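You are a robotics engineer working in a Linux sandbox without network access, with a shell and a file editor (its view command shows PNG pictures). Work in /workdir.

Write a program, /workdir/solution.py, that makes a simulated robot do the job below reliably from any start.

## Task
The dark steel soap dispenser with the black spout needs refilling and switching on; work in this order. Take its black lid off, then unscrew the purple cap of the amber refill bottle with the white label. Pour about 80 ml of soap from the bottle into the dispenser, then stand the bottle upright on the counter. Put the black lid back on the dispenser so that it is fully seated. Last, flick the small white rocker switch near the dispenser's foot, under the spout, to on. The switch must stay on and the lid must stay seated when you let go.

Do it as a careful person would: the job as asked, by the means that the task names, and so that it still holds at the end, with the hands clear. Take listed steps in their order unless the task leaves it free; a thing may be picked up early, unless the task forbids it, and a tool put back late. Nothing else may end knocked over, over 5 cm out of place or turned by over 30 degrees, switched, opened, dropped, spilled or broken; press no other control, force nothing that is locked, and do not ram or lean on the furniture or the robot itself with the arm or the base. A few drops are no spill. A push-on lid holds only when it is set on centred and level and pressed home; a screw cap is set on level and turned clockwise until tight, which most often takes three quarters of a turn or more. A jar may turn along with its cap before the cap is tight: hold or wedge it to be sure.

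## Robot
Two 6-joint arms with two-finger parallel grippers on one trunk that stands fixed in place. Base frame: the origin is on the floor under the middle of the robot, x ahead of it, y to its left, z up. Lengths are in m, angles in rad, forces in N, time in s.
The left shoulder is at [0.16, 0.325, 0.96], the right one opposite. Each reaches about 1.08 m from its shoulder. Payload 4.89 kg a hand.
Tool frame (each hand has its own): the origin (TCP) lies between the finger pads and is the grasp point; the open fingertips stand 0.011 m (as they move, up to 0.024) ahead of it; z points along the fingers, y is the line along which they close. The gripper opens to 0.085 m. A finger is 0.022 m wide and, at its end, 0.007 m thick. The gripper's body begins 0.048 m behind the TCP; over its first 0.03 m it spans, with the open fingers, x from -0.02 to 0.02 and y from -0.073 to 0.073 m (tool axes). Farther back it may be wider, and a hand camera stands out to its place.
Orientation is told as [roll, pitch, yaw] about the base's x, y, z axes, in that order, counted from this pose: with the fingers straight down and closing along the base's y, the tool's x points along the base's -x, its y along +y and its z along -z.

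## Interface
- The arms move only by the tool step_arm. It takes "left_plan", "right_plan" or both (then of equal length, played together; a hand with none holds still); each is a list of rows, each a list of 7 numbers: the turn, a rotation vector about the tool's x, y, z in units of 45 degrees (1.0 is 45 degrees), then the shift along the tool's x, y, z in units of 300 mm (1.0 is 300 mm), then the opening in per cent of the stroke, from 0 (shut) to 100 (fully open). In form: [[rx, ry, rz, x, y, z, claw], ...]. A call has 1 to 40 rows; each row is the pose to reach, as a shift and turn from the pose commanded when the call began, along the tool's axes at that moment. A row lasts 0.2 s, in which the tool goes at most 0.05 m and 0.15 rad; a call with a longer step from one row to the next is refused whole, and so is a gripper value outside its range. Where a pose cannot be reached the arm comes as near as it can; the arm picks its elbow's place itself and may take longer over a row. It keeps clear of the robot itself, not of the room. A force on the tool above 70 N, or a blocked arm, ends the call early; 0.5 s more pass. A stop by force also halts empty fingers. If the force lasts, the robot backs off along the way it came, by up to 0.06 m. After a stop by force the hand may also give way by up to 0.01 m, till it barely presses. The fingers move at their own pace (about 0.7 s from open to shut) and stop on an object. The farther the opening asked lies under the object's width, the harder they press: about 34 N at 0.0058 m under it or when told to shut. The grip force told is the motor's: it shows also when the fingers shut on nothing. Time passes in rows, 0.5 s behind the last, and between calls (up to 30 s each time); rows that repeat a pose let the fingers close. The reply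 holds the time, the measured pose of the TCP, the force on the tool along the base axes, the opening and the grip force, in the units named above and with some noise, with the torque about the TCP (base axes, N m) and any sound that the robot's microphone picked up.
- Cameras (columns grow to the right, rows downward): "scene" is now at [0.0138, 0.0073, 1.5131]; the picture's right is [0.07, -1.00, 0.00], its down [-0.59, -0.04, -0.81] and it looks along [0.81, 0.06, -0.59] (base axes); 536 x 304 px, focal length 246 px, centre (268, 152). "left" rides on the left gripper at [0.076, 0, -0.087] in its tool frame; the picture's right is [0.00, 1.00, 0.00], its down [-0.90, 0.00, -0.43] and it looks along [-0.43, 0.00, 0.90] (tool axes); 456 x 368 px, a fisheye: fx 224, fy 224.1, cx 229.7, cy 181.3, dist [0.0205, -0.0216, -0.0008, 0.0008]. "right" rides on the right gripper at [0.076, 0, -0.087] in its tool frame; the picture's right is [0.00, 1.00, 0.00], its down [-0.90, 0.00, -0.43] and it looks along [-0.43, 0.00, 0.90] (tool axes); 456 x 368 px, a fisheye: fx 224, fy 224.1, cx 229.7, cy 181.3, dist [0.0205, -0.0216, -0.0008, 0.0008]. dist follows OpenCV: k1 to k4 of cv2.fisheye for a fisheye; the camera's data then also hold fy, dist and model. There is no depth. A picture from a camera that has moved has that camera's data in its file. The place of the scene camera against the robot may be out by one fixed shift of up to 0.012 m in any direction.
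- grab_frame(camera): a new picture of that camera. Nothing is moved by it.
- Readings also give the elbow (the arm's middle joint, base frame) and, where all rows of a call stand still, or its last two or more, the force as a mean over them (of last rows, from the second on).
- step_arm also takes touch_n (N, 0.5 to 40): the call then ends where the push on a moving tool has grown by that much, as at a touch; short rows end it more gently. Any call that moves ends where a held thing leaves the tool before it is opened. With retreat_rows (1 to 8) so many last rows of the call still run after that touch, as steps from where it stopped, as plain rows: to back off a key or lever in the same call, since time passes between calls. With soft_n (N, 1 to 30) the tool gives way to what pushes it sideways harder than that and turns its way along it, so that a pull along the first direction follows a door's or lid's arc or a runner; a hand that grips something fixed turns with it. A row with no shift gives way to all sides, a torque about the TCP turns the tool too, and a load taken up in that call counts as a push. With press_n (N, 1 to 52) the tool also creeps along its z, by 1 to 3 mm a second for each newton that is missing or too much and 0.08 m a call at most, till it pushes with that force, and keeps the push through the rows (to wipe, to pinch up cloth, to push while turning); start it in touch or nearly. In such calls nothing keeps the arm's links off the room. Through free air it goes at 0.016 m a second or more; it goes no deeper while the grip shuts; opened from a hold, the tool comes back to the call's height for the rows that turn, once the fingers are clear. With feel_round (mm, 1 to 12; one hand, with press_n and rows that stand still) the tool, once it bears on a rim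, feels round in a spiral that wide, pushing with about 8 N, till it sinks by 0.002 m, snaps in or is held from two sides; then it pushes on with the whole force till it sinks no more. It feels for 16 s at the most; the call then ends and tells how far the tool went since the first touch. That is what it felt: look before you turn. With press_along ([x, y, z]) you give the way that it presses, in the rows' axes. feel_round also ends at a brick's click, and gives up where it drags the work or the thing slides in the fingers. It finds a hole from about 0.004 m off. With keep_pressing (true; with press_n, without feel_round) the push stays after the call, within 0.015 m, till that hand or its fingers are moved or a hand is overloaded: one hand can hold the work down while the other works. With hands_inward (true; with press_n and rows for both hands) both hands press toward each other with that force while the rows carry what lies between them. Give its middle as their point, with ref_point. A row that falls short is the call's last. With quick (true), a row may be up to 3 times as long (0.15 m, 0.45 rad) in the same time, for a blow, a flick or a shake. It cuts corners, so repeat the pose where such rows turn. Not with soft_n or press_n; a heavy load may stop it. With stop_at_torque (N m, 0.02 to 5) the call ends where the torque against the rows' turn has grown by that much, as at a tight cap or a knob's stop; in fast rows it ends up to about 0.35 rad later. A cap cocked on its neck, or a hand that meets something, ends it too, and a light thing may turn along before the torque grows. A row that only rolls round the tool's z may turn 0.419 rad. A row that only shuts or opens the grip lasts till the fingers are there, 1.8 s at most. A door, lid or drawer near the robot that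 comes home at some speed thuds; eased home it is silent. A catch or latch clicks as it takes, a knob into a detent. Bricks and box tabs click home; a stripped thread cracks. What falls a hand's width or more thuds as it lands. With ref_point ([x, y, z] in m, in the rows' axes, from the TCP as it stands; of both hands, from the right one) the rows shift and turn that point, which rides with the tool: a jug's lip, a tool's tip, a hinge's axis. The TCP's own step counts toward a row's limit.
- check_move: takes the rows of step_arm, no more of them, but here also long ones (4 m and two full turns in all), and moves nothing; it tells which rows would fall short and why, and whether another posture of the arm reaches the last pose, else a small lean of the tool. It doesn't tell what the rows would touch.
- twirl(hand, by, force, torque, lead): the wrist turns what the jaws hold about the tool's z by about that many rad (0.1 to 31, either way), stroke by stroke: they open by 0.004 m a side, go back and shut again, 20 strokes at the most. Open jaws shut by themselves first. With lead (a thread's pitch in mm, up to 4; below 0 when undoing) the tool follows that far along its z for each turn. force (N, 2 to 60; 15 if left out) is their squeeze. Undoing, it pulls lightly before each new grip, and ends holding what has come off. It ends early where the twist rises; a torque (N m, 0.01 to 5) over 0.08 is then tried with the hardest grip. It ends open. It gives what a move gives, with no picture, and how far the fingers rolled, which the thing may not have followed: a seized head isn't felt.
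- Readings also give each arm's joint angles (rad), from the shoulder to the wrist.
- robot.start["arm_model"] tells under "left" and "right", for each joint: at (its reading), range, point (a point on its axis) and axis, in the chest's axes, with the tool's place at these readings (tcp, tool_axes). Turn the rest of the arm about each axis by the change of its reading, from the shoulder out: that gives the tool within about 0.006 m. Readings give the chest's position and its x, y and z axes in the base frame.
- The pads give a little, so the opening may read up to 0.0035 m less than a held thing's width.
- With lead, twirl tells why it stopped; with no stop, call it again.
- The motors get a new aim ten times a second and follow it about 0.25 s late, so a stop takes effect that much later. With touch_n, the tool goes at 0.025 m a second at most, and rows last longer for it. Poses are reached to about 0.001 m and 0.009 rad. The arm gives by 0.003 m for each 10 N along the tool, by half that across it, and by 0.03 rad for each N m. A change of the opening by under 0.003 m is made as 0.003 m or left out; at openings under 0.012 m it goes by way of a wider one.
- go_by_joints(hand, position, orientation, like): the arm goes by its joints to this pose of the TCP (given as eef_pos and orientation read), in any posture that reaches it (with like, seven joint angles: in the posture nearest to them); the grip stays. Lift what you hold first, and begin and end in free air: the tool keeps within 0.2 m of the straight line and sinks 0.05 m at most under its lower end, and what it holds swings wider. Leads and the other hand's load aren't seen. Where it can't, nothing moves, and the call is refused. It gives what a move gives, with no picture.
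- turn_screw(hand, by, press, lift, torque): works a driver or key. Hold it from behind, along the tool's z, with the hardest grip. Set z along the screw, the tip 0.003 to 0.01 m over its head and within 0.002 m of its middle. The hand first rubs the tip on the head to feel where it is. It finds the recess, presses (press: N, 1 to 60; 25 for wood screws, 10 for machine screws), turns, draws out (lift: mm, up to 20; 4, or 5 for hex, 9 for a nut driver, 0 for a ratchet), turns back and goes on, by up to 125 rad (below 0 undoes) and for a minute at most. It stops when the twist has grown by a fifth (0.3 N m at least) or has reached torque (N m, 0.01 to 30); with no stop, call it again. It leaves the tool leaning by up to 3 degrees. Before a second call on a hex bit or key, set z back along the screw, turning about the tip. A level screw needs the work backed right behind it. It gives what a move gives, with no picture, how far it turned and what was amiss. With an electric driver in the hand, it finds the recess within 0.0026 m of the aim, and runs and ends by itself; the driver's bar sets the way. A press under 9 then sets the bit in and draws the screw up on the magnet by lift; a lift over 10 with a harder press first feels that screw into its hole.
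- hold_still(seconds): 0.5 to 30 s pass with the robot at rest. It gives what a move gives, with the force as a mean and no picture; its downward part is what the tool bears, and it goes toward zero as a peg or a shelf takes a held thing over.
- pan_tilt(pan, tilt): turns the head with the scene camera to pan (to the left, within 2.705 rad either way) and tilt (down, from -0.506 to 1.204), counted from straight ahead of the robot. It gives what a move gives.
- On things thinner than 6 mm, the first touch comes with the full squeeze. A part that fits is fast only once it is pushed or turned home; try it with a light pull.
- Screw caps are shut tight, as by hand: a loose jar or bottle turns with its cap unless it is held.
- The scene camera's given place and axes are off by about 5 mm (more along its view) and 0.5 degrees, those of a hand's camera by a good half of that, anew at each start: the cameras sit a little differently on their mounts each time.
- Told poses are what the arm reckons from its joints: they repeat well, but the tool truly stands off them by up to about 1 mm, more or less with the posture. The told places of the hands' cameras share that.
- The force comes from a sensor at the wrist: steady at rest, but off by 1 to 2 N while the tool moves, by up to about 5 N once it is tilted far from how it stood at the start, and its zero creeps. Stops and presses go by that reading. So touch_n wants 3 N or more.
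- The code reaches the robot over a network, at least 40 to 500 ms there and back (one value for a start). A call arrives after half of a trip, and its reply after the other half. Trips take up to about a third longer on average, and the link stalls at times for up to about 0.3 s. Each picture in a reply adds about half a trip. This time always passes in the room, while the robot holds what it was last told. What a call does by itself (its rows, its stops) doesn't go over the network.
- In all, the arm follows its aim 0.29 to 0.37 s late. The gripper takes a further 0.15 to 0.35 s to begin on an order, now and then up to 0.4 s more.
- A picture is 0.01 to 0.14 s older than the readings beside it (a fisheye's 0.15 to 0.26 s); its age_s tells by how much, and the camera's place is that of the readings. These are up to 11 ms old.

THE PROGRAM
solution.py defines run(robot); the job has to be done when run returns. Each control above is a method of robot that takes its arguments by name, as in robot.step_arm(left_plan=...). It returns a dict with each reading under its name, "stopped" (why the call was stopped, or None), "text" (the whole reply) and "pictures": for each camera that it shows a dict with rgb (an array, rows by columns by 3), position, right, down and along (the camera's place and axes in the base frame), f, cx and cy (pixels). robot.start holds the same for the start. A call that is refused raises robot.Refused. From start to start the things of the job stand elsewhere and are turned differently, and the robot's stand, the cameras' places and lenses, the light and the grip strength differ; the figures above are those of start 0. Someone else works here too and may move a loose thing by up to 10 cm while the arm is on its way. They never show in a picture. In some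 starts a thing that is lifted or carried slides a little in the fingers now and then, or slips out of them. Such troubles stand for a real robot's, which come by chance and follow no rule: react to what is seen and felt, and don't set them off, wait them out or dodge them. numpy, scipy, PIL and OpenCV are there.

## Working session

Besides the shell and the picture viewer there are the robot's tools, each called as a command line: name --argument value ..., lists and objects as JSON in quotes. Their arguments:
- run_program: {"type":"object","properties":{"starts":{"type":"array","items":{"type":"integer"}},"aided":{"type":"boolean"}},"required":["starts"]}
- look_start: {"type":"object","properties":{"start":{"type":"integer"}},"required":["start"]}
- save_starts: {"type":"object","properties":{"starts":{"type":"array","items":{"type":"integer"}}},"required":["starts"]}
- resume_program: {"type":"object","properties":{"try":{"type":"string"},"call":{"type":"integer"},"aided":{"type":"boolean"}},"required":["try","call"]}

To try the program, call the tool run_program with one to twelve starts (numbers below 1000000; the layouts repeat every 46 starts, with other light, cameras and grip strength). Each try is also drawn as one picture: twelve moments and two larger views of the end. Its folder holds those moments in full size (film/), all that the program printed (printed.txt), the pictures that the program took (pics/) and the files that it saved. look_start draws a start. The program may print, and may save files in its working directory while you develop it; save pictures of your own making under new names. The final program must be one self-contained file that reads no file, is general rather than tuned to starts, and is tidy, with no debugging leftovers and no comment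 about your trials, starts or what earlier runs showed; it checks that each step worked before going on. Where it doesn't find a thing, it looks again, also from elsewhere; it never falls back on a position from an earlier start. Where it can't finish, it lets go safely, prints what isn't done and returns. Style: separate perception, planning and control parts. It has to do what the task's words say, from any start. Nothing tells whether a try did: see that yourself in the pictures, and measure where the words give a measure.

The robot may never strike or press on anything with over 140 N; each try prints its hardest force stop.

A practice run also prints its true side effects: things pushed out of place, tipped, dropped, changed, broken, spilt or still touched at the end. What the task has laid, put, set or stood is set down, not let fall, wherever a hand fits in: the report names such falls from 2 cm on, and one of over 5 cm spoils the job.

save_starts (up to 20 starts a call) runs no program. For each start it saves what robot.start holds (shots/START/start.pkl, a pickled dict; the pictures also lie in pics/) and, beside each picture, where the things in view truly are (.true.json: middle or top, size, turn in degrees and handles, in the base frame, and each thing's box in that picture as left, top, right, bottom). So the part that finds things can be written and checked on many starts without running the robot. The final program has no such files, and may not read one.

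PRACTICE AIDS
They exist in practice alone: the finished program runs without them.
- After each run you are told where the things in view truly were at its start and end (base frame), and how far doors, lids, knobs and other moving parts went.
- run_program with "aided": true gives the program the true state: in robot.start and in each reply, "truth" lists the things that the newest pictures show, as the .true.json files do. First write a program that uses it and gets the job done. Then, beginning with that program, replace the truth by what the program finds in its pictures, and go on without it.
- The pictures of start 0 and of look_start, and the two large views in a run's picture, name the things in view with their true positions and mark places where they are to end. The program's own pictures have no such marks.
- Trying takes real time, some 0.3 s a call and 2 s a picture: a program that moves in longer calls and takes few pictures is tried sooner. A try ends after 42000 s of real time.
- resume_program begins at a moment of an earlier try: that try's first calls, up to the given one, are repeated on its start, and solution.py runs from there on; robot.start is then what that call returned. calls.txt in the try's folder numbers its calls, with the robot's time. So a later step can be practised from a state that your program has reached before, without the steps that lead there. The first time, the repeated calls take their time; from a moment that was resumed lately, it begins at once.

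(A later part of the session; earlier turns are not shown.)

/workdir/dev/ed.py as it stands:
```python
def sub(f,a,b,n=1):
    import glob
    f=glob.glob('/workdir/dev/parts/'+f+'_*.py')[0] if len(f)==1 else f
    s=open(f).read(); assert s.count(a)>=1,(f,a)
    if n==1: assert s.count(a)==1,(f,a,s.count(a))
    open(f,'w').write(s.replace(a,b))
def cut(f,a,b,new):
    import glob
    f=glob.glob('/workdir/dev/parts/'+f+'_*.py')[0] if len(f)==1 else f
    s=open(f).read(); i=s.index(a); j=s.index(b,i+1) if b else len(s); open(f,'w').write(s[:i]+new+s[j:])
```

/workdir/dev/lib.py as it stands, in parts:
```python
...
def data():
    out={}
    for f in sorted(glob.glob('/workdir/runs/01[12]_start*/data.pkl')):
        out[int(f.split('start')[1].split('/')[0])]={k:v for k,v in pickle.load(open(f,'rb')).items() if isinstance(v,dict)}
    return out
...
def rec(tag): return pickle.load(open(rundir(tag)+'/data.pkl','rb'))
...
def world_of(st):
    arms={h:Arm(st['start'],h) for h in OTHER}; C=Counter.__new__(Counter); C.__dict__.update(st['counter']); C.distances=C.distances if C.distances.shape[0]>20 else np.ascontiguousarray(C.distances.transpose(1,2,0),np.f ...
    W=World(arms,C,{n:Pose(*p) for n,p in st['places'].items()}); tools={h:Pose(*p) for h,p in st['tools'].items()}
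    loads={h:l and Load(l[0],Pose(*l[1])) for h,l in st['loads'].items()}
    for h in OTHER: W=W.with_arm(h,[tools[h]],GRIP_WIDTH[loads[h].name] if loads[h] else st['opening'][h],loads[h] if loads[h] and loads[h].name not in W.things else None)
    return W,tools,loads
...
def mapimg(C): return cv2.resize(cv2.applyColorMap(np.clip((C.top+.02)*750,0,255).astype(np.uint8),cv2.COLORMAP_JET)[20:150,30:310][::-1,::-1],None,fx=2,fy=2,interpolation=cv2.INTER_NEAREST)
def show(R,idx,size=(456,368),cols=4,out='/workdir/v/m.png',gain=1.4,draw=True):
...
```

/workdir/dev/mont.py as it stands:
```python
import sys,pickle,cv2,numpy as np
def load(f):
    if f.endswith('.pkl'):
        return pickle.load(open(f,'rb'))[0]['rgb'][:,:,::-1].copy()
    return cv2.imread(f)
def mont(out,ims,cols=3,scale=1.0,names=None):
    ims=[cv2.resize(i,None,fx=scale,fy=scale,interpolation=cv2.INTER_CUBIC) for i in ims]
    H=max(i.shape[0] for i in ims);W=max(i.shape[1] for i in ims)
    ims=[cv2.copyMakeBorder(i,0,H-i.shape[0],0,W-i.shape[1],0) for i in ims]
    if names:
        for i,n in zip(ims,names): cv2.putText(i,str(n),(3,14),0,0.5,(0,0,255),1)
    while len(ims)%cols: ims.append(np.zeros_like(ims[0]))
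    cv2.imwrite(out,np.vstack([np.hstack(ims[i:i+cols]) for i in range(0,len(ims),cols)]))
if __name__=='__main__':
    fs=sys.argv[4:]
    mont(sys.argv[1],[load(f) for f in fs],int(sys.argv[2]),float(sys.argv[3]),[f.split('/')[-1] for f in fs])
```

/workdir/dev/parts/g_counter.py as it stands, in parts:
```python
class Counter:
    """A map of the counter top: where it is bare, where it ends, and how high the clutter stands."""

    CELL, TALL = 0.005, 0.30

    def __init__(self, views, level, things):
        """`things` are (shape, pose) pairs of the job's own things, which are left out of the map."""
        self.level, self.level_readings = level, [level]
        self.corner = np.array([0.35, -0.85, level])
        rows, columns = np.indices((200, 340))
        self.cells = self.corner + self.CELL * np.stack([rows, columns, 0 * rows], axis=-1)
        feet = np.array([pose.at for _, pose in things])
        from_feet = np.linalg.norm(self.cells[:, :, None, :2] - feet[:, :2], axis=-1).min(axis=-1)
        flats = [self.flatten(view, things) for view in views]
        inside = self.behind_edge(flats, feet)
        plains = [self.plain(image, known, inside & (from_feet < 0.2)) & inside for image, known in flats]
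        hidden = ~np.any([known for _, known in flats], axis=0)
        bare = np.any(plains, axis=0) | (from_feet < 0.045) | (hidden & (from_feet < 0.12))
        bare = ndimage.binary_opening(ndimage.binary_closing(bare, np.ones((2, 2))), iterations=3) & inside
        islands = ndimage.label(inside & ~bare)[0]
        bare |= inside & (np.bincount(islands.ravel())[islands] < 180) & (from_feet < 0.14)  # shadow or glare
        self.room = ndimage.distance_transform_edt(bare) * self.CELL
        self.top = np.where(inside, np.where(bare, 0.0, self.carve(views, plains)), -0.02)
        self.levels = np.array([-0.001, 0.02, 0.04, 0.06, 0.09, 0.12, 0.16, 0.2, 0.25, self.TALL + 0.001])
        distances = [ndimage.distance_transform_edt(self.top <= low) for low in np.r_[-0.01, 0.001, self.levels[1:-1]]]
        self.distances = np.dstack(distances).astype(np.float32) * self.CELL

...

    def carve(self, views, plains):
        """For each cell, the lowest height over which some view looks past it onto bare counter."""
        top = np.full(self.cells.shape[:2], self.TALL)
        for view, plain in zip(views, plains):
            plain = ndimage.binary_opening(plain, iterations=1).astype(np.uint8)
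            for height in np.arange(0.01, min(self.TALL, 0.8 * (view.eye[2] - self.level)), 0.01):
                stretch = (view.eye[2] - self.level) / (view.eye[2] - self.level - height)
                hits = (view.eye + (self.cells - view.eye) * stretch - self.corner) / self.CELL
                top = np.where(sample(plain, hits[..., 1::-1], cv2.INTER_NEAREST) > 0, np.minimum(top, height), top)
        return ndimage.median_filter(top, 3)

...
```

View /workdir/v/m.png

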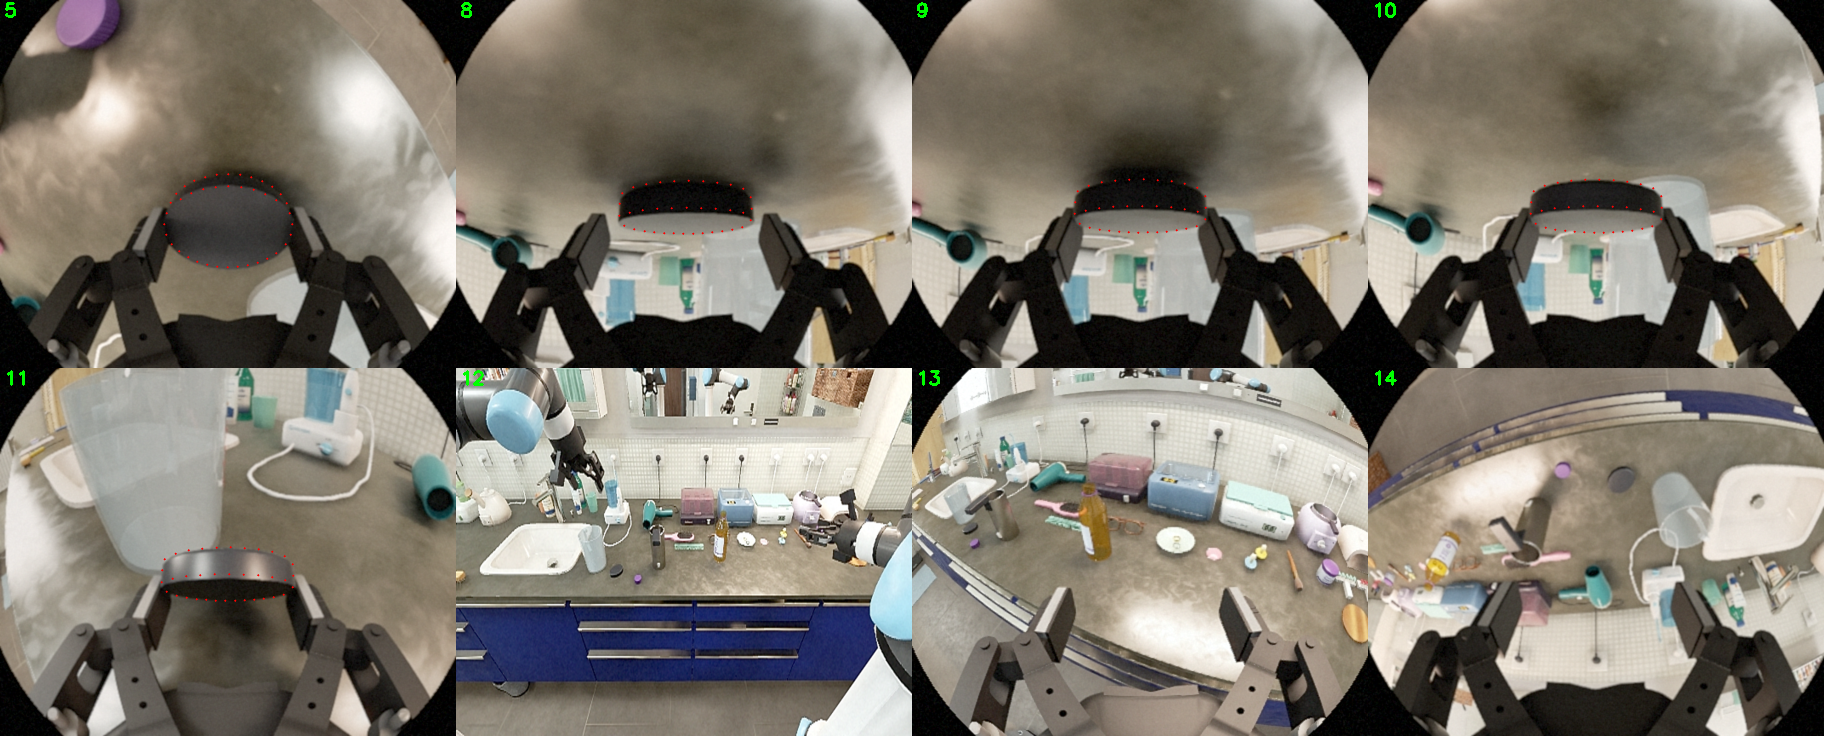

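```bash
cd /workdir/dev && cat wrap.py | head -120
```

```text
# ---------------- dev wrapper ----------------
import pickle as _pk, traceback as _tb, time as _tm, os as _os
_LOG = open('log.txt', 'w')
_T = {}; _VIEWS = []; _ST = {'n': 0, 't': 0, 'fit': Match(None, 0, 0)}
def log(*a):
    _LOG.write(f"[{_ST['n']} {_ST['t']:.0f}] " + ' '.join(str(x) for x in a) + '\n'); _LOG.flush()
def _r(v, k=1000, d=1): return np.round(np.asarray(v, float) * k, d).tolist()
_NAMES = {'dispenser': 'sensor soap dispenser', 'bottle': 'soap refill bottle', 'lid': 'dispenser lid', 'cap': 'bottle cap'}
class _Proxy:
    def __init__(s, robot):
        s.r = robot; s.Refused = robot.Refused; s.start = robot.start; s.note(robot.start)
    def note(s, reply):
        for t in reply.get('truth') or []:
            old = _T.get(t['name'])
            if old and t['name'] in _NAMES.values() and np.linalg.norm(np.subtract(t['centre'], old['centre'])) > 0.003 and t['name'] not in _ST.get('held', ()):
                log('   moved', t['name'], _r(np.subtract(t['centre'], old['centre']), d=0), t.get('yaw'), old.get('yaw'))
            _T[t['name']] = t
        _ST['fresh'] = [t['name'] for t in reply.get('truth') or []]
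    def __getattr__(s, name):
        def f(**kw):
            _ST['n'] += 1
            reply = getattr(s.r, name)(**kw); s.note(reply); _ST['t'] = reply.get('time', _ST['t'])
            ex = [l for l in reply['text'].split('\n') if l.startswith(('heard',))]
            if (reply.get('stopped') and 'as much as was asked' not in reply['stopped']) or ex or name == 'twirl': log('   ', name, str(reply.get('stopped'))[:90], ex, reply['text'].split('\n')[0][:200] if name == 'twirl' else '')
            return reply
        return f
def _true(name):
    key = _NAMES.get(name) or next((k for k in _T if 'cap' in k), None)
    t = _T.get(key)
    if not t: return None
    c = np.array(t['centre'], float)
    if name == 'dispenser':
        yaw = np.radians(t['yaw'] - 90); c = c - 0.0375 * heading(yaw); c[2] -= 0.086
        return Pose.standing(c, yaw)
    return Pose.standing(c - UP * {'bottle': 0.099, 'lid': 0.007, 'cap': 0.008}[name], np.radians(t.get('yaw', 0) - 90))
def _err(name, pose):
    t = _true(name)
    if t is None: return ''
    mid = {'bottle': 0.099}.get(name, 0)
    return f"err {_r(pose.point(UP * mid) - t.at - UP * mid)} yaw {_r(wrap(pose.yaw - t.yaw), 57.3) if name in ('dispenser', 'lid') else ''} lean {_r(pose.lean, 57.3)}"
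_fit = fit_outline
def fit_outline(*a, **k):
    m = _fit(*a, **k)
    if len(a[1]) == 1 and (len(a) < 5 or len(a[4]) != 4) or 'fit' not in _ST: _ST['fit'] = m
    return m
_view = Driver.view
def _v(self, camera):
    v = _view(self, camera)
    _VIEWS.append(dict(n=_ST['n'], camera=camera, tool=v.tool and (v.tool.at, v.tool.axes), width=v.width, mount=np.median(self.mounts[camera], axis=0) if camera in OTHER else None, truth=dict(_T), step=_ST.get('step'), pic=_ST['pic']))
    return v
_vi = View.__init__
def _vinit(self, picture, *a, **k):
    _ST['pic'] = dict(picture); _vi(self, picture, *a, **k)
View.__init__ = _vinit
Driver.view = _v
def _hook(cls, name, after):
    f = getattr(cls, name)
    def g(self, *a, **k):
        t0 = _tm.process_time()
        try: r = f(self, *a, **k)
        except Setback as e:
            name in ('track', 'recover') and log(name, [x for x in a if isinstance(x, str)], 'SETBACK', e, 'score', _r(_ST['fit'].score, 1, 2), f'v{len(_VIEWS) - 1}'); raise
        after(self, r, _tm.process_time() - t0, *a, **k); return r
    setattr(cls, name, g)
def _tag(*t):
    if _VIEWS: _VIEWS[-1].setdefault('tags', []).append(t)
def _tracked(s, r, dt, name, hand, *a, **k):
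    log('track', name, hand, f"v{len(_VIEWS) - 1} s {_ST['fit'].score:.2f} sh {_ST['fit'].shown:.2f}", _err(name, r), f'{dt:.1f}s' if dt > 1 else ''); _tag('track', name, r.at, r.axes)
_look = Scene.look_about
def _la(s, name, hand, view, match):
    r = _look(s, name, hand, view, match); log('about', name, hand, f'v{len(_VIEWS) - 3} {match.score:.2f} -> {r.score:.2f}', _r(r.pose.at - s.places[name].at, d=0)); return r
Scene.look_about = _la
_hook(Scene, 'track', _tracked)
_held = fit_held
def fit_held(name, shape, view, expected):
    m = _held(name, shape, view, expected); _ST['fit'] = m; d = expected.gap_to(m.pose)
    if d[0] > .003 or d[1] > .04: log('SLID', name, _r(view.tool.axes.T @ (m.pose.at - expected.at)), _r(d[1], 57.3), f's {m.score:.2f}')
    return m
def _checked(s, r, dt, hand, *a, **k):
    p = s.driver.pose(hand) @ r.seat; _ST['held'] = (_NAMES.get(r.name), {'bottle': 'bottle cap', 'dispenser': 'dispenser lid'}.get(r.name))
    log('load', r.name, f"v{len(_VIEWS) - 1} s {_ST['fit'].score:.2f} sh {_ST['fit'].shown:.2f} w {s.driver.width(hand)}", _err(r.name, p), 'seat', _r(r.seat.at)); _tag('load', r.name, p.at, p.axes)
_hook(Scene, 'check_load', _checked)
_hook(Scene, 'survey', lambda s, r, dt, *a, **k: log('survey', [(n, _err(n, p)) for n, p in s.places.items()], f'{dt:.1f}s'))
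_hook(Hands, 'set_down', lambda s, r, dt, hand, place, *a, **k: log('set down', hand, _r(place.at, 1, 3), _r(place.yaw, 57.3, 0), 'F', _r(s.driver.force(hand), 1), f'{dt:.1f}s'))
_hook(Hands, 'close', lambda s, r, dt, hand, name, *a, **k: log('close', hand, name, s.driver.width(hand), 'z', _r(s.driver.pose(hand).axes[:, 2], 1, 2), 'x', _r(s.driver.pose(hand).axes[:, 0], 1, 2), 'F', _r(s.driver.force(hand), 1)))
_hook(Hands, 'bear_down', lambda s, r, dt, hand, n, *a, **k: log('bear', n, _r(s.driver.force(hand), 1), _r(s.driver.pose(hand).at[2])))
_hook(Hands, 'release', lambda s, r, dt, *a, **k: _ST.update(held=()))
_hook(Hands, 'travel', lambda s, r, dt, hand, *a, **k: dt > 2 and log('travel', hand, f'{dt:.1f}s'))
_hook(Job, 'gauge_soap', lambda s, r, dt, *a, **k: log('gauge', _r(r[0]), _r(r[1], 1), f'v{len(_VIEWS) - 1}'))
_hook(Job, 'tip_bottle', lambda s, r, dt, tilt, **k: log('tipped', _r(tilt, 57.3)))
def _state(job):
    s = job.scene; P = lambda p: (p.at, p.axes)
    return dict(start={k: v for k, v in job.driver.robot.start.items() if k in ('arm_model', 'chest position')}, mounts={h: list(m) for h, m in job.driver.mounts.items()}, opening=dict(job.driver.opening),
                places={n: P(p) for n, p in s.places.items()}, loads={h: l and (l.name, P(l.seat)) for h, l in s.loads.items()},
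                counter=s.counter and dict(s.counter.__dict__), shapes={n: next(k for k, v in globals().items() if v is sh and k.isupper()) for n, sh in s.shapes.items()},
                live=s.sensor_live, job={k: (('P', *P(v)) if isinstance(v, Pose) else v) for k, v in job.__dict__.items() if isinstance(v, (float, int, np.ndarray, type(None), Pose))}, tools={h: P(job.driver.pose(h)) for h in OTHER})
_hook(Hands, 'find', lambda s, r, dt, name, *a, **k: log('find', name, r, f"s {_ST['fit'].score:.2f}", _err(name, s.scene.places[name]) if r else ''))
_hook(Job, 'recover', lambda s, r, dt, *a, **k: (log('recovered'), _ST.update(held=())))
_hook(Job, 'poke_switch', lambda s, r, dt, p, n, h, **k: log('poke', _r(p.angle, 57.3, 0), n, h, r))
_hook(Job, 'carry_dispenser', lambda s, r, dt, p, **k: log('carried disp to', _r(p.at - s.home.at, d=0), _r(wrap(p.yaw - s.home.yaw), 57.3, 0)))
_steps = Job.steps
def _dsteps(job):
    def wrapped(step):
        def g():
            _ST['step'] = step.__name__; log('==', step.__name__); _ST.setdefault('states', []).append((_ST['n'], step.__name__, _state(job)))
            try: return step()
            except Exception as e:
                log('SETBACK', e, '' if isinstance(e, Setback) else _tb.format_exc()[-400:], [l.name for l in _tb.extract_tb(e.__traceback__) if l.name not in 'g f require'][-4:]); _ST['states'].append((_ST['n'], 'setback', _state(job))); raise
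        g.__name__ = step.__name__; g.__doc__ = step.__doc__
        return g
    return [wrapped(s) for s in _steps(job)][_ST.get('skip', 0):]
Job.steps = _dsteps
SETBACKS_ALLOWED = 3
_run = run
def run(robot):
    try: _run(_Proxy(robot))
    except Exception: print(_tb.format_exc()[-100:]); log('\n'.join(l for l in _tb.format_exc().split('\n') if '^' not in l and 'File' not in l and 'f(self' not in l))
    finally: _pk.dump(dict(views=_VIEWS, states=_ST.get('states')), open('data.pkl', 'wb'))
```

```bash
cd /workdir/dev && cat >> lib.py <<'E'
def state(R,step): return [s for n,name,s in R['states'] if name==step][0]
def mappx(C,p,k=2): return int((309-(p[1]-C.corner[1])/C.CELL)*k),int((149-(p[0]-C.corner[0])/C.CELL)*k)
E
cat > x5.py <<'E'
exec(open('lib.py').read())
R=rec('032_start19')
W,tools,loads=world_of(state(R,'seat_lid'))
C=W.counter
im=mapimg(C)
for n,p in W.things.items(): cv2.circle(im,mappx(C,p.at),8,(255,255,255),1); print(n,p.at)
cv2.circle(im,mappx(C,(.89,-.298)),4,(0,255,255),1)
im=cv2.resize(im,None,fx=2,fy=2,interpolation=cv2.INTER_NEAREST)
show(R,[0,1,2,3,4,58],size=(456,368),cols=3,draw=False)
m=cv2.imread('/workdir/v/m.png')
pad=np.zeros((im.shape[0],m.shape[1],3),np.uint8); pad[:,:im.shape[1]]=im
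cv2.imwrite('/workdir/v/m.png',np.vstack([m,pad]))
E
python3 x5.py
```

```text
dispenser [0.7447 0.1565 0.8744]
lid [0.6757 0.2888 0.8739]
cap [0.6574 0.1327 0.8744]
bottle [ 0.9717 -0.1752  0.874 ]
```

View /workdir/v/m.png

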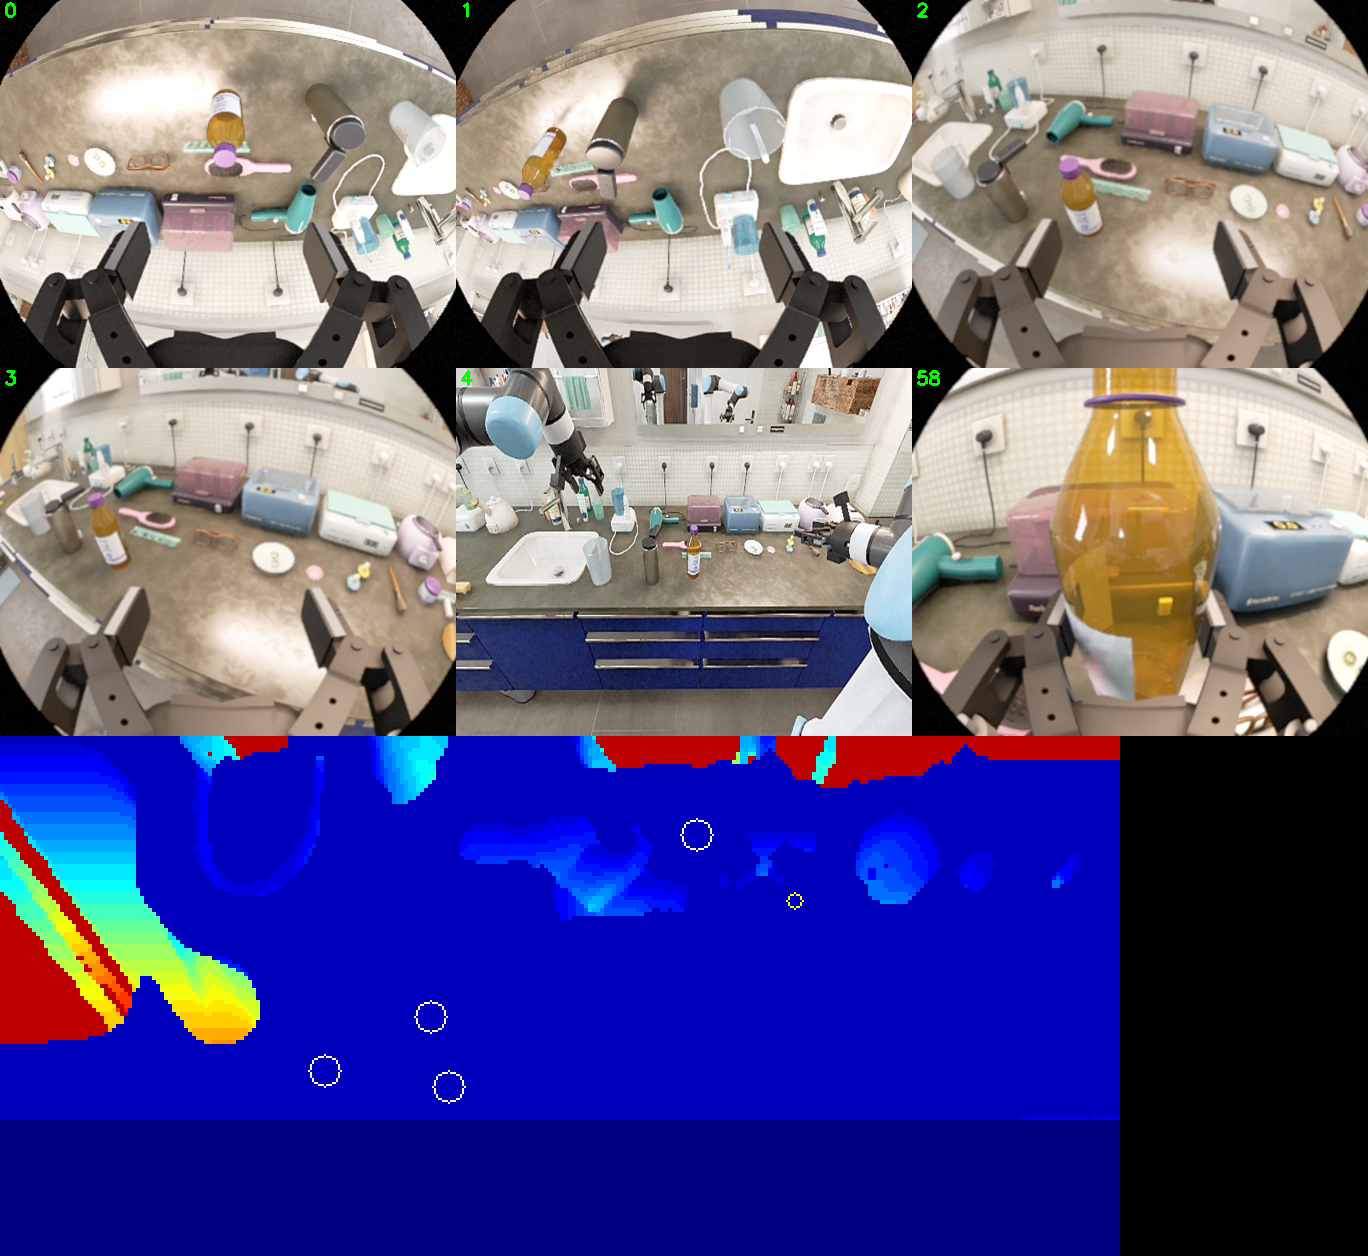

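```bash
cd /workdir/dev && cat > x6.py <<'E'
exec(open('ed.py').read())
sub('g','CELL, TALL = 0.005, 0.30','CELL, LOW, TALL = 0.005, 0.045, 0.30  # thin clutter hardly shows, so none is taken for lower than LOW')
sub('g','''        self.room = ndimage.distance_transform_edt(bare) * self.CELL
        self.top = np.where(inside, np.where(bare, 0.0, self.carve(views, plains)), -0.02)
        self.levels = np.array([-0.001, 0.02, 0.04, 0.06, 0.09, 0.12, 0.16, 0.2, 0.25, self.TALL + 0.001])
''','''        bare &= self.wide_parts(bare | ~inside, 0.075) | (from_feet < 0.09)
        self.room = ndimage.distance_transform_edt(bare) * self.CELL
        self.top = np.where(inside, np.where(bare, 0.0, np.maximum(self.carve(views, plains), self.LOW)), -0.02)
        self.levels = np.array([-0.001, self.LOW + 0.001, 0.06, 0.09, 0.12, 0.16, 0.2, 0.25, self.TALL + 0.001])
''')
sub('g','''    def carve(self''','''    def wide_parts(self, cells, radius):
        """Those of some cells that a disc can cover: without the pockets and gaps between clutter."""
        middles = ndimage.distance_transform_edt(cells) * self.CELL > radius
        return ndimage.distance_transform_edt(~middles) * self.CELL <= radius

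    def carve(self''')
E
python3 x6.py; cat dd.sh; ls; sed -n 1,60p dry.py
```

```text
#!/bin/bash
# dd.sh seeds
cd /workdir/dev; (python3 dry.py "range(0,36,2)" "$1" > d1.txt 2>&1 & python3 dry.py "range(1,36,2)" "$1" > d2.txt 2>&1; wait); cat d1.txt d2.txt | sort -n -k1,1 -s
X.py
base.py
build.sh
c1.py
calib.pkl
calib.py
d1.txt
d2.txt
dd.sh
dry.py
dv.py
e1.py
e2.py
e3.py
e4.py
e5.py
e6.py
e7.py
e8.py
e9.py
ed.py
ev.py
g1.py
g2.py
heldflat.pkl
kin.py
layouts.pkl
lg.sh
lib.py
lv.py
mk.py
mont.py
p_cam.py
parts
resume.py
shift.pkl
states.pkl
tagged.pkl
wrap.py
x.py
x1.py
x2.py
x3.py
x4.py
x5.py
x6.py
"""dry run with perfect perception: python3 dry.py first last [nudge seeds]"""
exec(open('/workdir/dev/lib.py').read())
import traceback, types
STATES=pickle.load(open('/workdir/dev/states.pkl','rb'))
VERB=os.environ.get('V')
class Sim:
    def __init__(s,n,seed):
        st=STATES[n]; s.rng=np.random.default_rng(seed*100+n); s.out=[]; s.rows=0
        s.W,s.tools,_=world_of(st); s.C=s.W.counter
        s.true=dict(s.W.things); s.true['bottle']=Pose.standing(s.true['bottle'].at,st['byaw'])
        s.held={LEFT:None,RIGHT:None}; s.w={LEFT:WIDE_OPEN,RIGHT:WIDE_OPEN}; s.level=.034
        s.nudge_at=int(s.rng.integers(0,9)) if seed else -1; s.napp=0; s.worst={}
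        s.home=s.true['dispenser']
    def log(s,*a): s.out.append(' '.join(str(x) for x in a)); VERB and print(*a)
    def nudge(s,name):
        if any(h and h[0]==name for h in s.held.values()): return False
        W=s.job.scene.world
        for _ in range(100):
            d=s.rng.uniform(.04,.10)*heading(s.rng.uniform(0,7)); p=s.true[name].shifted(d)
            b=placed(CARRIED[name],p); others=np.vstack(list(W.bulk.values()))
            if s.C.room_at(p.at)>FOOT_RADIUS[name]+.005 and (s.C.distance(b[:,:3])[1]-b[:,3]).min()>0.0 and all((distance_to(k,q,b[:,:3])-b[:,3]).min()>.01 for k,q in s.true.items() if k!=name) and (cdist(b[:,:3],others[:,:3])-b[:,3:]-others[:,3]).min()>.02:
                s.true[name]=p; s.log(f'NUDGE {name} {np.round(d[:2],2)}')
                if name=='dispenser' and s.step!='put_dispenser_back': s.home=s.home.shifted(d)
                return True
class FDriver(Driver):
    def __init__(d,sim): d.s=sim; d.sounds=set(); d.opening=dict(sim.w); d.reading={'stopped':None,'text':'still held'}
    def call(d,*a,**k): return d.reading
    def pose(d,h): return d.s.tools[h]
    def width(d,h): return d.s.w[h]
    def force(d,h): return np.zeros(3)
    def view(d,c): return types.SimpleNamespace(eye=d.s.tools[c].point(CAMERA_AT) if c in OTHER else None)
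    def grip(d,h,o):
        d.opening[h]=o; d.s.w[h]=o
        if o>.08: d.s.held[h]=None
        return o
    def play(d,h,poses,**o):
        s=d.s; assert len(poses)<=40
        for p in poses:
            j=s.W.arms[h].joints(p)
            if j is None or s.W.arms[h].slack(j)<-.002: s.log('SHORT',h,j is None or round(s.W.arms[h].slack(j),3),[f.name for f in traceback.extract_stack()][-5:-1]); return True
            s.tools[h]=p; s.rows+=1
            if s.held[h]:
                name,seat=s.held[h]; q=p@seat
                if name in s.true or name in('lid','cap'): s.true[name]=q
                if 'touch_n' in o and (q.at[2] if q.lean<1 else q.point(ring(LID_RADII,LID_HEIGHT))[:,2].min())<s.C.level+1e-4 and poses[-1].at[2]<poses[0].at[2]:
                    s.true[name]=Pose.standing(s.C.under(q).at+(q.lean>1)*.025*unit(q.axes[:,2]*[1,1,0])+np.r_[s.rng.normal(0,.001,2),0],q.yaw); return False
            b=s.W.arms[h].balls(j,p,s.w[h]); P,r=b[:,:3],b[:,3]
            g={'clutter':(s.C.distance(P)[1]-r).min()}
            for k,q in s.true.items():
                if not(s.held[h] and s.held[h][0]==k) and not (k=='bottle' and q.lean>.1) and not (k=='lid' and q.at[2]>1) and not(k=='cap' and q.at[2]>1): g[k]=(distance_to(k,q,P)-r)[:-4].min()
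            for k,v in g.items():
                if v<-.004 and v<s.worst.get((h,k),(0,))[0]: s.worst[h,k]=(round(float(v),3),s.step,[f.name for f in traceback.extract_stack() if f.name not in('play','follow','move','try_travel','travel')][-1])
        return True
class FScene(Scene):
    def view(c,camera,target): return c.driver.view(camera)
    def search(c,name,views,middle,reach): return Match(c.driver.s.true[name],.8,1) if name in c.driver.s.true and c.driver.s.true[name].at[2]<.9 else Match(Pose(middle),0,0)
    def fit_standing(c,name,views,guess,*a,**k): return c.search(name,views,guess.at,0)
    def track(c,name,hand,close=False):
        s=c.driver.s; t=s.true[name]
        if name=='lid' and abs(wrap(t.yaw-c.places[name].yaw))>2: t=s.true[name]=t.turned(UP*np.pi)
```

```bash
cd /workdir/dev && grep -n "LOW\|wide_parts" parts/g_counter.py; cat mk.py; sed -n 60,140p dry.py
```

```text
5:    CELL, LOW, TALL = 0.005, 0.045, 0.30  # thin clutter hardly shows, so none is taken for lower than LOW
23:        bare &= self.wide_parts(bare | ~inside, 0.075) | (from_feet < 0.09)
25:        self.top = np.where(inside, np.where(bare, 0.0, np.maximum(self.carve(views, plains), self.LOW)), -0.02)
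26:        self.levels = np.array([-0.001, self.LOW + 0.001, 0.06, 0.09, 0.12, 0.16, 0.2, 0.25, self.TALL + 0.001])
79:    def wide_parts(self, cells, radius):
exec(open('lib.py').read())
S=[]
for tag in ['026_start6','026_start7','026_start14','026_start12','026_start11','026_start4','026_start15','025_start1','025_start9','025_start5','025_start10','025_start2','024_start0','024_start13','024_start8']:
    R=rec(tag); M={h:np.median([measure_mount(View(e['pic'],Pose(*e['tool']),e['width'])) for e in R['views'] if e['camera']==h and e['width']>.084],0) for h in OTHER}
    for i,e in enumerate(R['views']):
        if e.get('tags'): e['mount']=M.get(e['camera']); e['tag']=tag; e['i']=i; e['truth']={k:v for k,v in e['truth'].items() if k in _NM.values()}; S.append(e)
pickle.dump(S,open('tagged.pkl','wb')); print(len(S))
        if name=='lid' and abs(wrap(t.yaw-c.places[name].yaw))>2: t=s.true[name]=t.turned(UP*np.pi)
        c.places[name]=c.counter.under(Pose.standing(t.at+s.rng.normal(0,.0007,3),0 if name in('bottle','cap') else t.yaw+s.rng.normal(0,.005))); c.seen_in[name]=[c.driver.view(hand)]; return c.places[name]
    def check_load(c,h): return c.loads[h]
class FHands(Hands):
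    def approach(h,hand,name,*a,**k):
        s=h.driver.s; s.napp+=1
        if s.napp>s.nudge_at>=0 and s.nudge(name): s.nudge_at=-1
        return Hands.approach(h,hand,name,*a,**k)
    def close(h,hand,name,place):
        s=h.driver.s; h.driver.opening[hand]=0; s.w[hand]=GRIP_WIDTH[name]
        if name not in s.true: s.true[name]=place
        s.held[hand]=(name,s.tools[hand].inverse()@s.true[name])
        h.scene.loads[hand]=Load(name,s.tools[hand].inverse()@place)
    def bear_down(h,*a): pass
    def lay_aside(h,hand,*a,**k):
        s=h.driver.s
        if os.environ.get('DROP') and not hasattr(s,'dropped') and h.scene.loads[hand].name=='lid':
            s.dropped=True; d=s.true['dispenser']
            while True:
                p=Pose.standing(d.at+s.rng.uniform(.08,.28)*heading(deg(s.rng.uniform(20,230))),s.rng.uniform(0,7))
                if s.C.room_at(p.at)>.03 and all(distance_to(k,q,p.at[None])[0]>.036 for k,q in s.true.items() if k!='lid'): break
            s.true['lid']=p; s.held[hand]=None; s.w[hand]=0; s.log('NUDGE-drop',p.at[:2].round(2),round(float(s.C.room_at(p.at)),3)); raise Setback('dropped')
        Hands.lay_aside(h,hand,*a,**k)
    def set_down(h,hand,place):
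        was=h.driver.s.true[h.scene.loads[hand].name]; Hands.set_down(h,hand,place); n=h.scene.loads[hand].name
        if n in('bottle','dispenser') or VERB: t=h.driver.s.true[n]; h.driver.s.log(f'{n[0]}({100*np.linalg.norm((t.at-was.at)[:2]):.0f},{57.3*wrap(t.yaw-was.yaw):.0f})' if not VERB else f'set {n} {t.at}')
class FJob(Job):
    def __init__(j,sim):
        Driver_,Scene_,Hands_=Driver,Scene,Hands; G=globals()
        G.update(Driver=lambda r:FDriver(sim),Scene=FScene,Hands=FHands)
        try: Job.__init__(j,types.SimpleNamespace(start=STATES[0]['start']))
        finally: G.update(Driver=Driver_,Scene=Scene_,Hands=Hands_)
        j.s=sim; sim.job=j; j.scene.arms=sim.W.arms
    def find_things(j):
        "find"
        j.scene.counter=j.s.C
        for k,p in j.s.W.things.items(): j.scene.put(k,p)
        j.home=j.left_at=j.scene.places['dispenser']; j.bottle_home=j.scene.places['bottle'].at
    def press_lid(j,offset):
        g=j.scene.places['dispenser']@LID_SEAT@j.scene.loads[LEFT].seat.inverse(); require(j.driver.pose(LEFT).gap_to(g)[0]<.04,'not over'); j.driver.move(LEFT,g); j.s.true.pop('lid'); j.s.held[LEFT]=None; return True
    def poke_switch(j,poke,*a,**k): j.driver.move(RIGHT,poke.ready(j.scene.places['dispenser'])); j.switched=True; j.s.log(f'poke{57.3*poke.angle:.0f}'); return True
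    def right_bottle(j,pour):
        if j.tilt_reached: j.s.level=.007
        Job.right_bottle(j,pour)
    def steps(j):
        def wrapped(step):
            def g():
                j.s.step=step.__name__; j.s.log('|'+step.__name__[:4]); t0=time.process_time()
                try: step()
                except Exception as e:
                    j.s.log('SETBACK',str(e).replace('there is ','') if isinstance(e,Setback) else traceback.format_exc()[-500:],[f.name for f in traceback.extract_tb(e.__traceback__)][-4:-1:2]); j.s.bad=j.s.bad or (j.scene.world,dict(j.s.tools),dict(j.scene.loads),j); raise
                if time.process_time()-t0>8: j.s.log(f'{time.process_time()-t0:.0f}s')
            g.__doc__=step.__doc__; return g
        return [wrapped(s) for s in Job.steps(j)]
def shows_inside(view,bottle): return abs(wrap(azimuth_of(view.eye-bottle.at)-SIM.true['bottle'].yaw-deg(270)))>deg(72)
def measure_level(sightings,highest): return SIM.level,(5. if SIM.level>.01 else 1.)
def is_capped(*a): return False
def is_upturned(*a):
    first=not hasattr(SIM,'turned'); SIM.turned=True
    if first and os.environ.get('FLIP'): SIM.log('NUDGE-flip'); return True
    return False
_Job=Job
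def dry(n,seed=0,allowed=2):
    global SIM,SETBACKS_ALLOWED,print
    SIM=Sim(n,seed); SIM.bad=None; SETBACKS_ALLOWED=allowed
    src=open('/workdir/dev/parts/l_job.py').read(); ns={**globals(),'Job':lambda r:FJob(SIM),'print':lambda t:SIM.log('FAILED')}
    exec(src[src.index('def run(robot)'):],ns); ns['run'](None)
    d=SIM.true['dispenser'].gap_to(SIM.home)
    if d[0]>.02 or d[1]>.2: SIM.log('AWAY',np.round(d,2))
    return SIM
if __name__=='__main__' and len(sys.argv)>1:
    quiet=os.environ.get('Q')
    for seed in eval(sys.argv[2]) if len(sys.argv)>2 else [0]:
        for n in eval(sys.argv[1]):
            s=dry(n,seed); t=' '.join(s.out)
            if not quiet or s.worst or any(k in t for k in('FAILED','SHORT','AWAY','0s')) or t.count('SETBACK')>t.count('NUDGE'): print(n,seed,s.rows,t.replace('|find |take','')[:int(quiet or 420)],s.worst or '',flush=True)
```

```bash
cd /workdir/dev && grep -l "states.pkl" *.py; grep -n "states.pkl" -B14 $(grep -l "dump.*states.pkl" *.py) | head -40; cat parts/k_scene.py
```

```text
dry.py


# ======================================================================================
# Control: keeping track of the things
# ======================================================================================

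WORKSPACE, WORKSPACE_REACH = np.array([0.8, 0.0, 0.88]), (0.33, 0.65)
PARKED = {LEFT: viewing_pose((0.52, 0.34, 1.32), deg(-10), deg(48), 0.0), RIGHT: side_pose((0.58, -0.44, 1.18), deg(22), deg(18))}
LOOKOUTS = [  # high over the counter, one round after another
    {LEFT: viewing_pose((0.56, -0.05, 1.34), 0.0, deg(45), 0.0), RIGHT: side_pose((0.60, -0.22, 1.22), deg(15), deg(24))},
    {LEFT: viewing_pose((0.62, 0.15, 1.33), deg(-15), deg(32), 0.0), RIGHT: side_pose((0.66, -0.10, 1.24), deg(10), deg(32))},
    {LEFT: viewing_pose((0.62, 0.50, 1.33), deg(-30), deg(40), 0.0), RIGHT: side_pose((0.68, -0.55, 1.22), deg(35), deg(24))},
]
FOUND, CERTAIN = 0.36, 0.5  # outline scores
SEARCHES = {"dispenser": search_dispenser, "bottle": search_bottle, "lid": search_lid, "cap": search_cap}


class Scene:
    """Where the things are: those that stand free, and those in the hands."""

    def __init__(self, driver, arms):
        self.driver, self.arms = driver, arms
        self.shapes = {"dispenser": CLOSED_DISPENSER, "bottle": CAPPED_BOTTLE, "lid": LID, "cap": CAP}
        self.places, self.loads, self.counter = {}, {LEFT: None, RIGHT: None}, None
        self.seen_in = {}  # the latest views of each thing since it last moved
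        self.sensor_live = False

    def carried(self, hand):
        """The hand's load, unless that stands on the counter."""
        load = self.loads[hand]
        return load if load and load.name not in self.places else None

    @property
    def world(self):
        world = World(self.arms, self.counter, dict(self.places))
        for hand in OTHER:
            world = world.with_arm(hand, [self.driver.pose(hand)], self.driver.width(hand), self.carried(hand))
        return world.having(beam=self.places.get("dispenser")) if self.sensor_live else world

    def view(self, camera, target):
        """A new view without the hand's own load and the parts of other arms that are nearer than a target."""
        view = self.driver.view(camera)
        for hand, balls in self.world.bulk.items():
            if hand != camera:
                view.blank_balls(balls[np.linalg.norm(balls[:, :3] - view.eye, axis=1) < np.linalg.norm(target - view.eye)])
            elif self.carried(hand):
                view.blank_shape(view.usable, self.shapes[self.loads[hand].name], view.tool @ self.loads[hand].seat)
        return view

    def put(self, name, place):
        self.places[name], self.seen_in[name] = self.counter.under(place), []

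    def reshape(self, name, shape):
        self.shapes[name], self.seen_in[name] = shape, []

    def search(self, name, views, middle, reach):
        return SEARCHES[name](self.shapes[name], views, np.r_[middle[:2], self.counter.level], reach, self.counter)

    def survey(self, views):
        """Finds the bottle, the counter that it stands on, and the dispenser; tells whether both were there."""
        bottle = search_bottle(self.shapes["bottle"], views, WORKSPACE, WORKSPACE_REACH, height_reach=0.12)
        if bottle.score < FOUND:
            return False
        dispenser = search_dispenser(self.shapes["dispenser"], views, np.r_[WORKSPACE[:2], bottle.pose.at[2]], WORKSPACE_REACH)
        if dispenser.score < FOUND:
            return False
        found = {"bottle": bottle.pose, "dispenser": dispenser.pose}
        self.counter = Counter(views, np.mean([pose.at[2] for pose in found.values()]), [(self.shapes[name], pose) for name, pose in found.items()])
        for name, pose in found.items():
            self.put(name, pose)
        return True

    def fit_standing(self, name, views, guess, reaches=(9, 6, 4, 3, 2, 2), height=0.001, turning=True):
        spread = standing_spread(0.006, height, 0.1 if turning and name in ("dispenser", "lid") else FIXED)
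        return fit_outline(self.shapes[name], views, self.counter.under(guess), spread, reaches)

    def look_about(self, name, hand, view, match):
        """Weighs a doubtful match against the best ones round about, with the help of the other cameras."""
        before = self.places[name]
        others = [self.view(camera, before.at) for camera in ("scene", OTHER[hand])]
        guesses = [self.search(name, views, before.at, 0.13).pose for views in ([view] + others, [view])]
        rivals = [self.fit_standing(name, [view], guess) for guess in guesses]

        def support(candidate):
            seconds = [self.fit_standing(name, [other], candidate.pose, reaches=(4, 3, 2)) for other in others]
            return candidate.score + np.mean([second.score if second.shown > 0.4 else FOUND for second in seconds]) + 0.06 * (candidate is match)

        return max([match] + [rival for rival in rivals if rival.shown > 0.25], key=support)

    def track(self, name, hand, close=False):
        """Looks at a standing thing with a hand's camera: where it was, and round about if it is not there.
        From `close` by, where little of it shows, only a clear match near its known place counts."""
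        before, turning = self.places[name], hand == LEFT or not close
        view = self.view(hand, before.at + UP * 0.1)
        match = self.fit_standing(name, [view], before, turning=turning)
        if close and (match.score < (FOUND + CERTAIN) / 2 or before.gap_to(match.pose)[0] > 0.01):
            return before
        if match.score < CERTAIN and not close:
            match = self.look_about(name, hand, view, match)
        require(match.score >= FOUND, f"the {name} is not where it was")
        distance, angle = before.gap_to(self.counter.under(match.pose))
        self.seen_in[name] = (self.seen_in[name][-2:] if distance < 0.004 and angle < 0.1 else []) + [view]
        refined = self.fit_standing(name, self.seen_in[name], match.pose, (4, 3, 2, 2), 0.003, turning).pose
        if hand == RIGHT and match.score >= CERTAIN:
            self.counter.note_level(refined.at[2])
        self.places[name] = self.counter.under(refined)
        return self.places[name]

    def holds(self, hand, name):
        narrowest = 2 * LID_RADII[0] if name == "lid" else GRIP_WIDTH[name]
        return narrowest - 0.007 < self.driver.width(hand) < GRIP_WIDTH[name] + 0.007

    def check_load(self, hand):
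        """Looks how the load sits between the pads, where it may have slid or tilted."""
        load, tool = self.loads[hand], self.driver.pose(hand)
        require(self.holds(hand, load.name), f"the {load.name} is not in the hand")
        match = fit_held(load.name, self.shapes[load.name], self.driver.view(hand), tool @ load.seat)
        if match.score >= FOUND:
            self.loads[hand] = Load(load.name, tool.inverse() @ match.pose)
        return self.loads[hand]


# ======================================================================================
# Control: handling
# ======================================================================================

class Hands:
    """Travelling, grasping, carrying and setting down, each checked as it goes."""

    def __init__(self, driver, scene):
        self.driver, self.scene = driver, scene

    def try_travel(self, hand, goal, touching=()):
        """Goes to a pose if there is a free way to it, and tells whether there was."""
        load = self.scene.carried(hand)
        path = self.scene.world.route(hand, self.driver.pose(hand), goal, self.driver.width(hand), load, touching, 0.02 if load else 0.035)
        if path:
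            self.driver.follow(hand, path[1:] or [goal])
        return bool(path)

    def travel(self, hand, goal, touching=()):
        require(self.try_travel(hand, goal, touching), f"the {hand} hand has no free way")

    def park(self, hand):
        if max(self.driver.pose(hand).gap_to(PARKED[hand])) > 0.02:
            self.travel(hand, PARKED[hand])

    def visit(self, hand, poses):
        """Goes to one pose after another, leaving out those to which there is no way."""
        return (pose for pose in poses if self.try_travel(hand, pose))

    def find(self, name, near):
        """Looks for a thing round a place, first from where the hands wait and then from close by."""
        scene = self.scene
        views = [scene.view(camera, near) for camera in ("scene", RIGHT, LEFT)]
        match = scene.search(name, views, near, 0.3)
        target = (match.pose.at if match.score >= FOUND else np.r_[near[:2], scene.counter.level]) + UP * 0.05
        for _ in self.visit(LEFT, plan_looks(scene.world, LEFT, target, 0.33, deg(40))[:4]):
            views.append(scene.view(LEFT, target))
            match = scene.fit_standing(name, views[3:], scene.search(name, views[-3:], near, 0.3).pose)
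            if match.score >= CERTAIN:
                break
        self.park(LEFT)
        if match.score >= FOUND:
            scene.put(name, match.pose)
        return match.score >= FOUND

    def approach(self, hand, name, plan, standoff=None):
        """Brings the open fingers round a standing thing. It is looked at before each stretch of the way,
        and the grasp is planned anew if it has moved."""
        standoff, steadied = standoff or STANDOFF[hand], getattr(self.scene.loads[OTHER[hand]], "name", None) == name
        for _ in range(4):
            planned_for, grasp = self.scene.places[name], require(at_a_pinch(plan, self.scene.world), f"there is no room to reach the {name}")

            def aim():
                """The grasp as it goes with the thing; one from the side need not turn with it."""
                now = self.scene.places[name]
                return now @ planned_for.inverse() @ grasp if hand == LEFT else grasp.shifted(now.at - planned_for.at)

            lookout = grasp.backed(standoff + 0.06).raised(0.03 if hand == RIGHT else 0.0)
            far = self.driver.pose(hand).gap_to(grasp)[0] > 2 * standoff and self.scene.world.clearance(hand, [lookout], WIDE_OPEN) >= AMPLE
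            for stage in (None, 1.0, 0.5, 0.0) if far else (1.0, 0.5, 0.0):
                goal = lookout if stage is None else aim().backed(stage * standoff)
                if stage in (None, 1.0):
                    self.travel(hand, goal)
                else:
                    self.driver.move(hand, goal, 0.01, touch_n=8)
                distance, angle = planned_for.gap_to(self.scene.track(name, hand, close=stage == 0 or steadied))
                if distance > 0.012 or angle > 0.2:
                    self.driver.move(hand, goal if stage is None else goal.backed((1 - stage) * standoff))
                    break
            else:
                self.driver.move(hand, aim(), 0.004, touch_n=8)
                return
        raise Setback(f"the {name} does not stay where it is")

    def close(self, hand, name, place):
        self.driver.grip(hand, 0.0)
        seat = self.driver.pose(hand).inverse() @ place
        middle = seat.point((BODY_X if name == "dispenser" else 0.0, 0.0, 0.0))
        self.scene.loads[hand] = Load(name, seat.shifted([0.0, -middle[1], 0.0]))
        require(self.scene.holds(hand, name), f"the fingers did not close on the {name}")

    def grasp(self, hand, name, plan):
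        if not self.scene.loads[hand]:
            self.approach(hand, name, plan)
            self.close(hand, name, self.scene.places[name])

    def lift(self, hand):
        """Takes the load just off the counter, so that it is carried low."""
        if not self.scene.carried(hand):
            self.driver.move(hand, self.driver.pose(hand).raised(LIFT), 0.004)
            del self.scene.places[self.scene.loads[hand].name]
        return self.scene.check_load(hand)

    def set_down(self, hand, place):
        """Carries the load to a place and lowers it until the counter bears it; the grip stays."""
        name = self.lift(hand).name
        for _ in range(3):
            self.travel(hand, (place @ self.scene.loads[hand].seat.inverse()).raised(LIFT), [name])
            distance, angle = (self.driver.pose(hand) @ self.scene.check_load(hand).seat).gap_to(place.raised(LIFT))
            if distance < 0.004 and angle < 0.04:
                break
        require(self.driver.push(hand, -UP * (LIFT + 0.012), 0.0012, touch_n=3.5), f"the {name} did not meet the counter")
        require(self.scene.holds(hand, name), f"the {name} is not in the hand")
        rests = self.driver.pose(hand) @ self.scene.loads[hand].seat
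        self.scene.put(name, Pose.standing(rests.at, 0.0 if name in ("bottle", "cap") else rests.yaw))

    def lay_aside(self, hand, wish, clear_of=(), suits=lambda world: True):
        load = self.lift(hand)
        place = at_a_pinch(plan_rest, self.scene.world, hand, load, self.driver.pose(hand), wish, clear_of, suits)
        self.set_down(hand, require(place, f"there is no place for the {load.name}"))
        self.release(hand)

    def release(self, hand):
        self.driver.grip(hand, WIDE_OPEN)
        self.scene.loads[hand] = None
        self.draw_back(hand)

    def draw_back(self, hand):
        """Backs the empty hand off, as far as there is room behind it."""
        tool, world = self.driver.pose(hand), self.scene.world

        def room(pose):
            return world.clearance(hand, [pose], self.driver.width(hand), touching=world.things)

        least = min(room(tool), MARGIN) - MARGIN
        self.driver.play(hand, [tool, *itertools.takewhile(lambda pose: room(pose) >= least, tool.line_to(tool.backed(STANDOFF[hand]), 0.015))])

    def free(self, hand):
        """Gets a hand empty and away from the things, whatever it was doing."""
        load, tool = self.scene.carried(hand), self.driver.pose(hand)
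        if load and self.scene.holds(hand, load.name):
            self.lay_aside(hand, (tool @ load.seat).at)
        elif self.scene.loads[hand]:
            self.release(hand)
        elif tool.at[2] < self.scene.counter.level + CAP_TOP + 0.03:
            self.draw_back(hand)

    def bear_down(self, hand, newtons):
        """Presses the load down with about so much force; the arm's give serves as the spring."""
        for _ in range(4):
            missing = newtons - self.driver.force(hand)[2]
            if abs(missing) < 0.15 * newtons + 1:
                break
            self.driver.push(hand, -UP * np.clip(missing * 0.0003, -0.012, 0.005))
```

```bash
cd /workdir/dev && ls ../runs | sed 's/_start.*//' | uniq -c | tr '\n' ' '; python3 - <<'E'
exec(open('lib.py').read())
S=pickle.load(open('states.pkl','rb')); print(type(S),len(S),S[0].keys())
for tag in ['021','022','023','020','019']:
    for d in sorted(glob.glob(f'/workdir/runs/{tag}_start*'))[:1]:
        try:
            R=pickle.load(open(d+'/data.pkl','rb')); print(d,len(R['views']),[s[:2] for s in R['states']])
        except Exception as e: print(d,e)
E
```

```text
      1 002       1 004       1 005       1 006       1 007       1 008       1 009       3 010       3 011      12 012       2 013       1 014       1 015       1 016       1 017       1 018       1 019       1 020       1 021       3 022      10 023       4 024       6 025       8 026      10 027      10 028       8 029       1 030       1 031       6 032 <class 'dict'> 36 dict_keys(['start', 'mounts', 'opening', 'places', 'loads', 'counter', 'shapes', 'live', 'job', 'tools', 'byaw'])
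/workdir/runs/021_start0 'NoneType' object is not iterable
/workdir/runs/022_start0 75 [(0, 'look_round'), (12, 'take_lid_off'), (42, 'unscrew_cap'), (76, 'pour_soap'), (143, 'seat_lid'), (179, 'switch_on'), (187, 'setback')]
/workdir/runs/023_start1 'NoneType' object is not iterable
/workdir/runs/020_start0 'NoneType' object is not iterable
/workdir/runs/019_start0 48 [(0, 'look_round'), (12, 'take_lid_off'), (44, 'unscrew_cap'), (76, 'pour_soap'), (97, 'stand_bottle'), (110, 'seat_lid'), (115, 'setback')]
```

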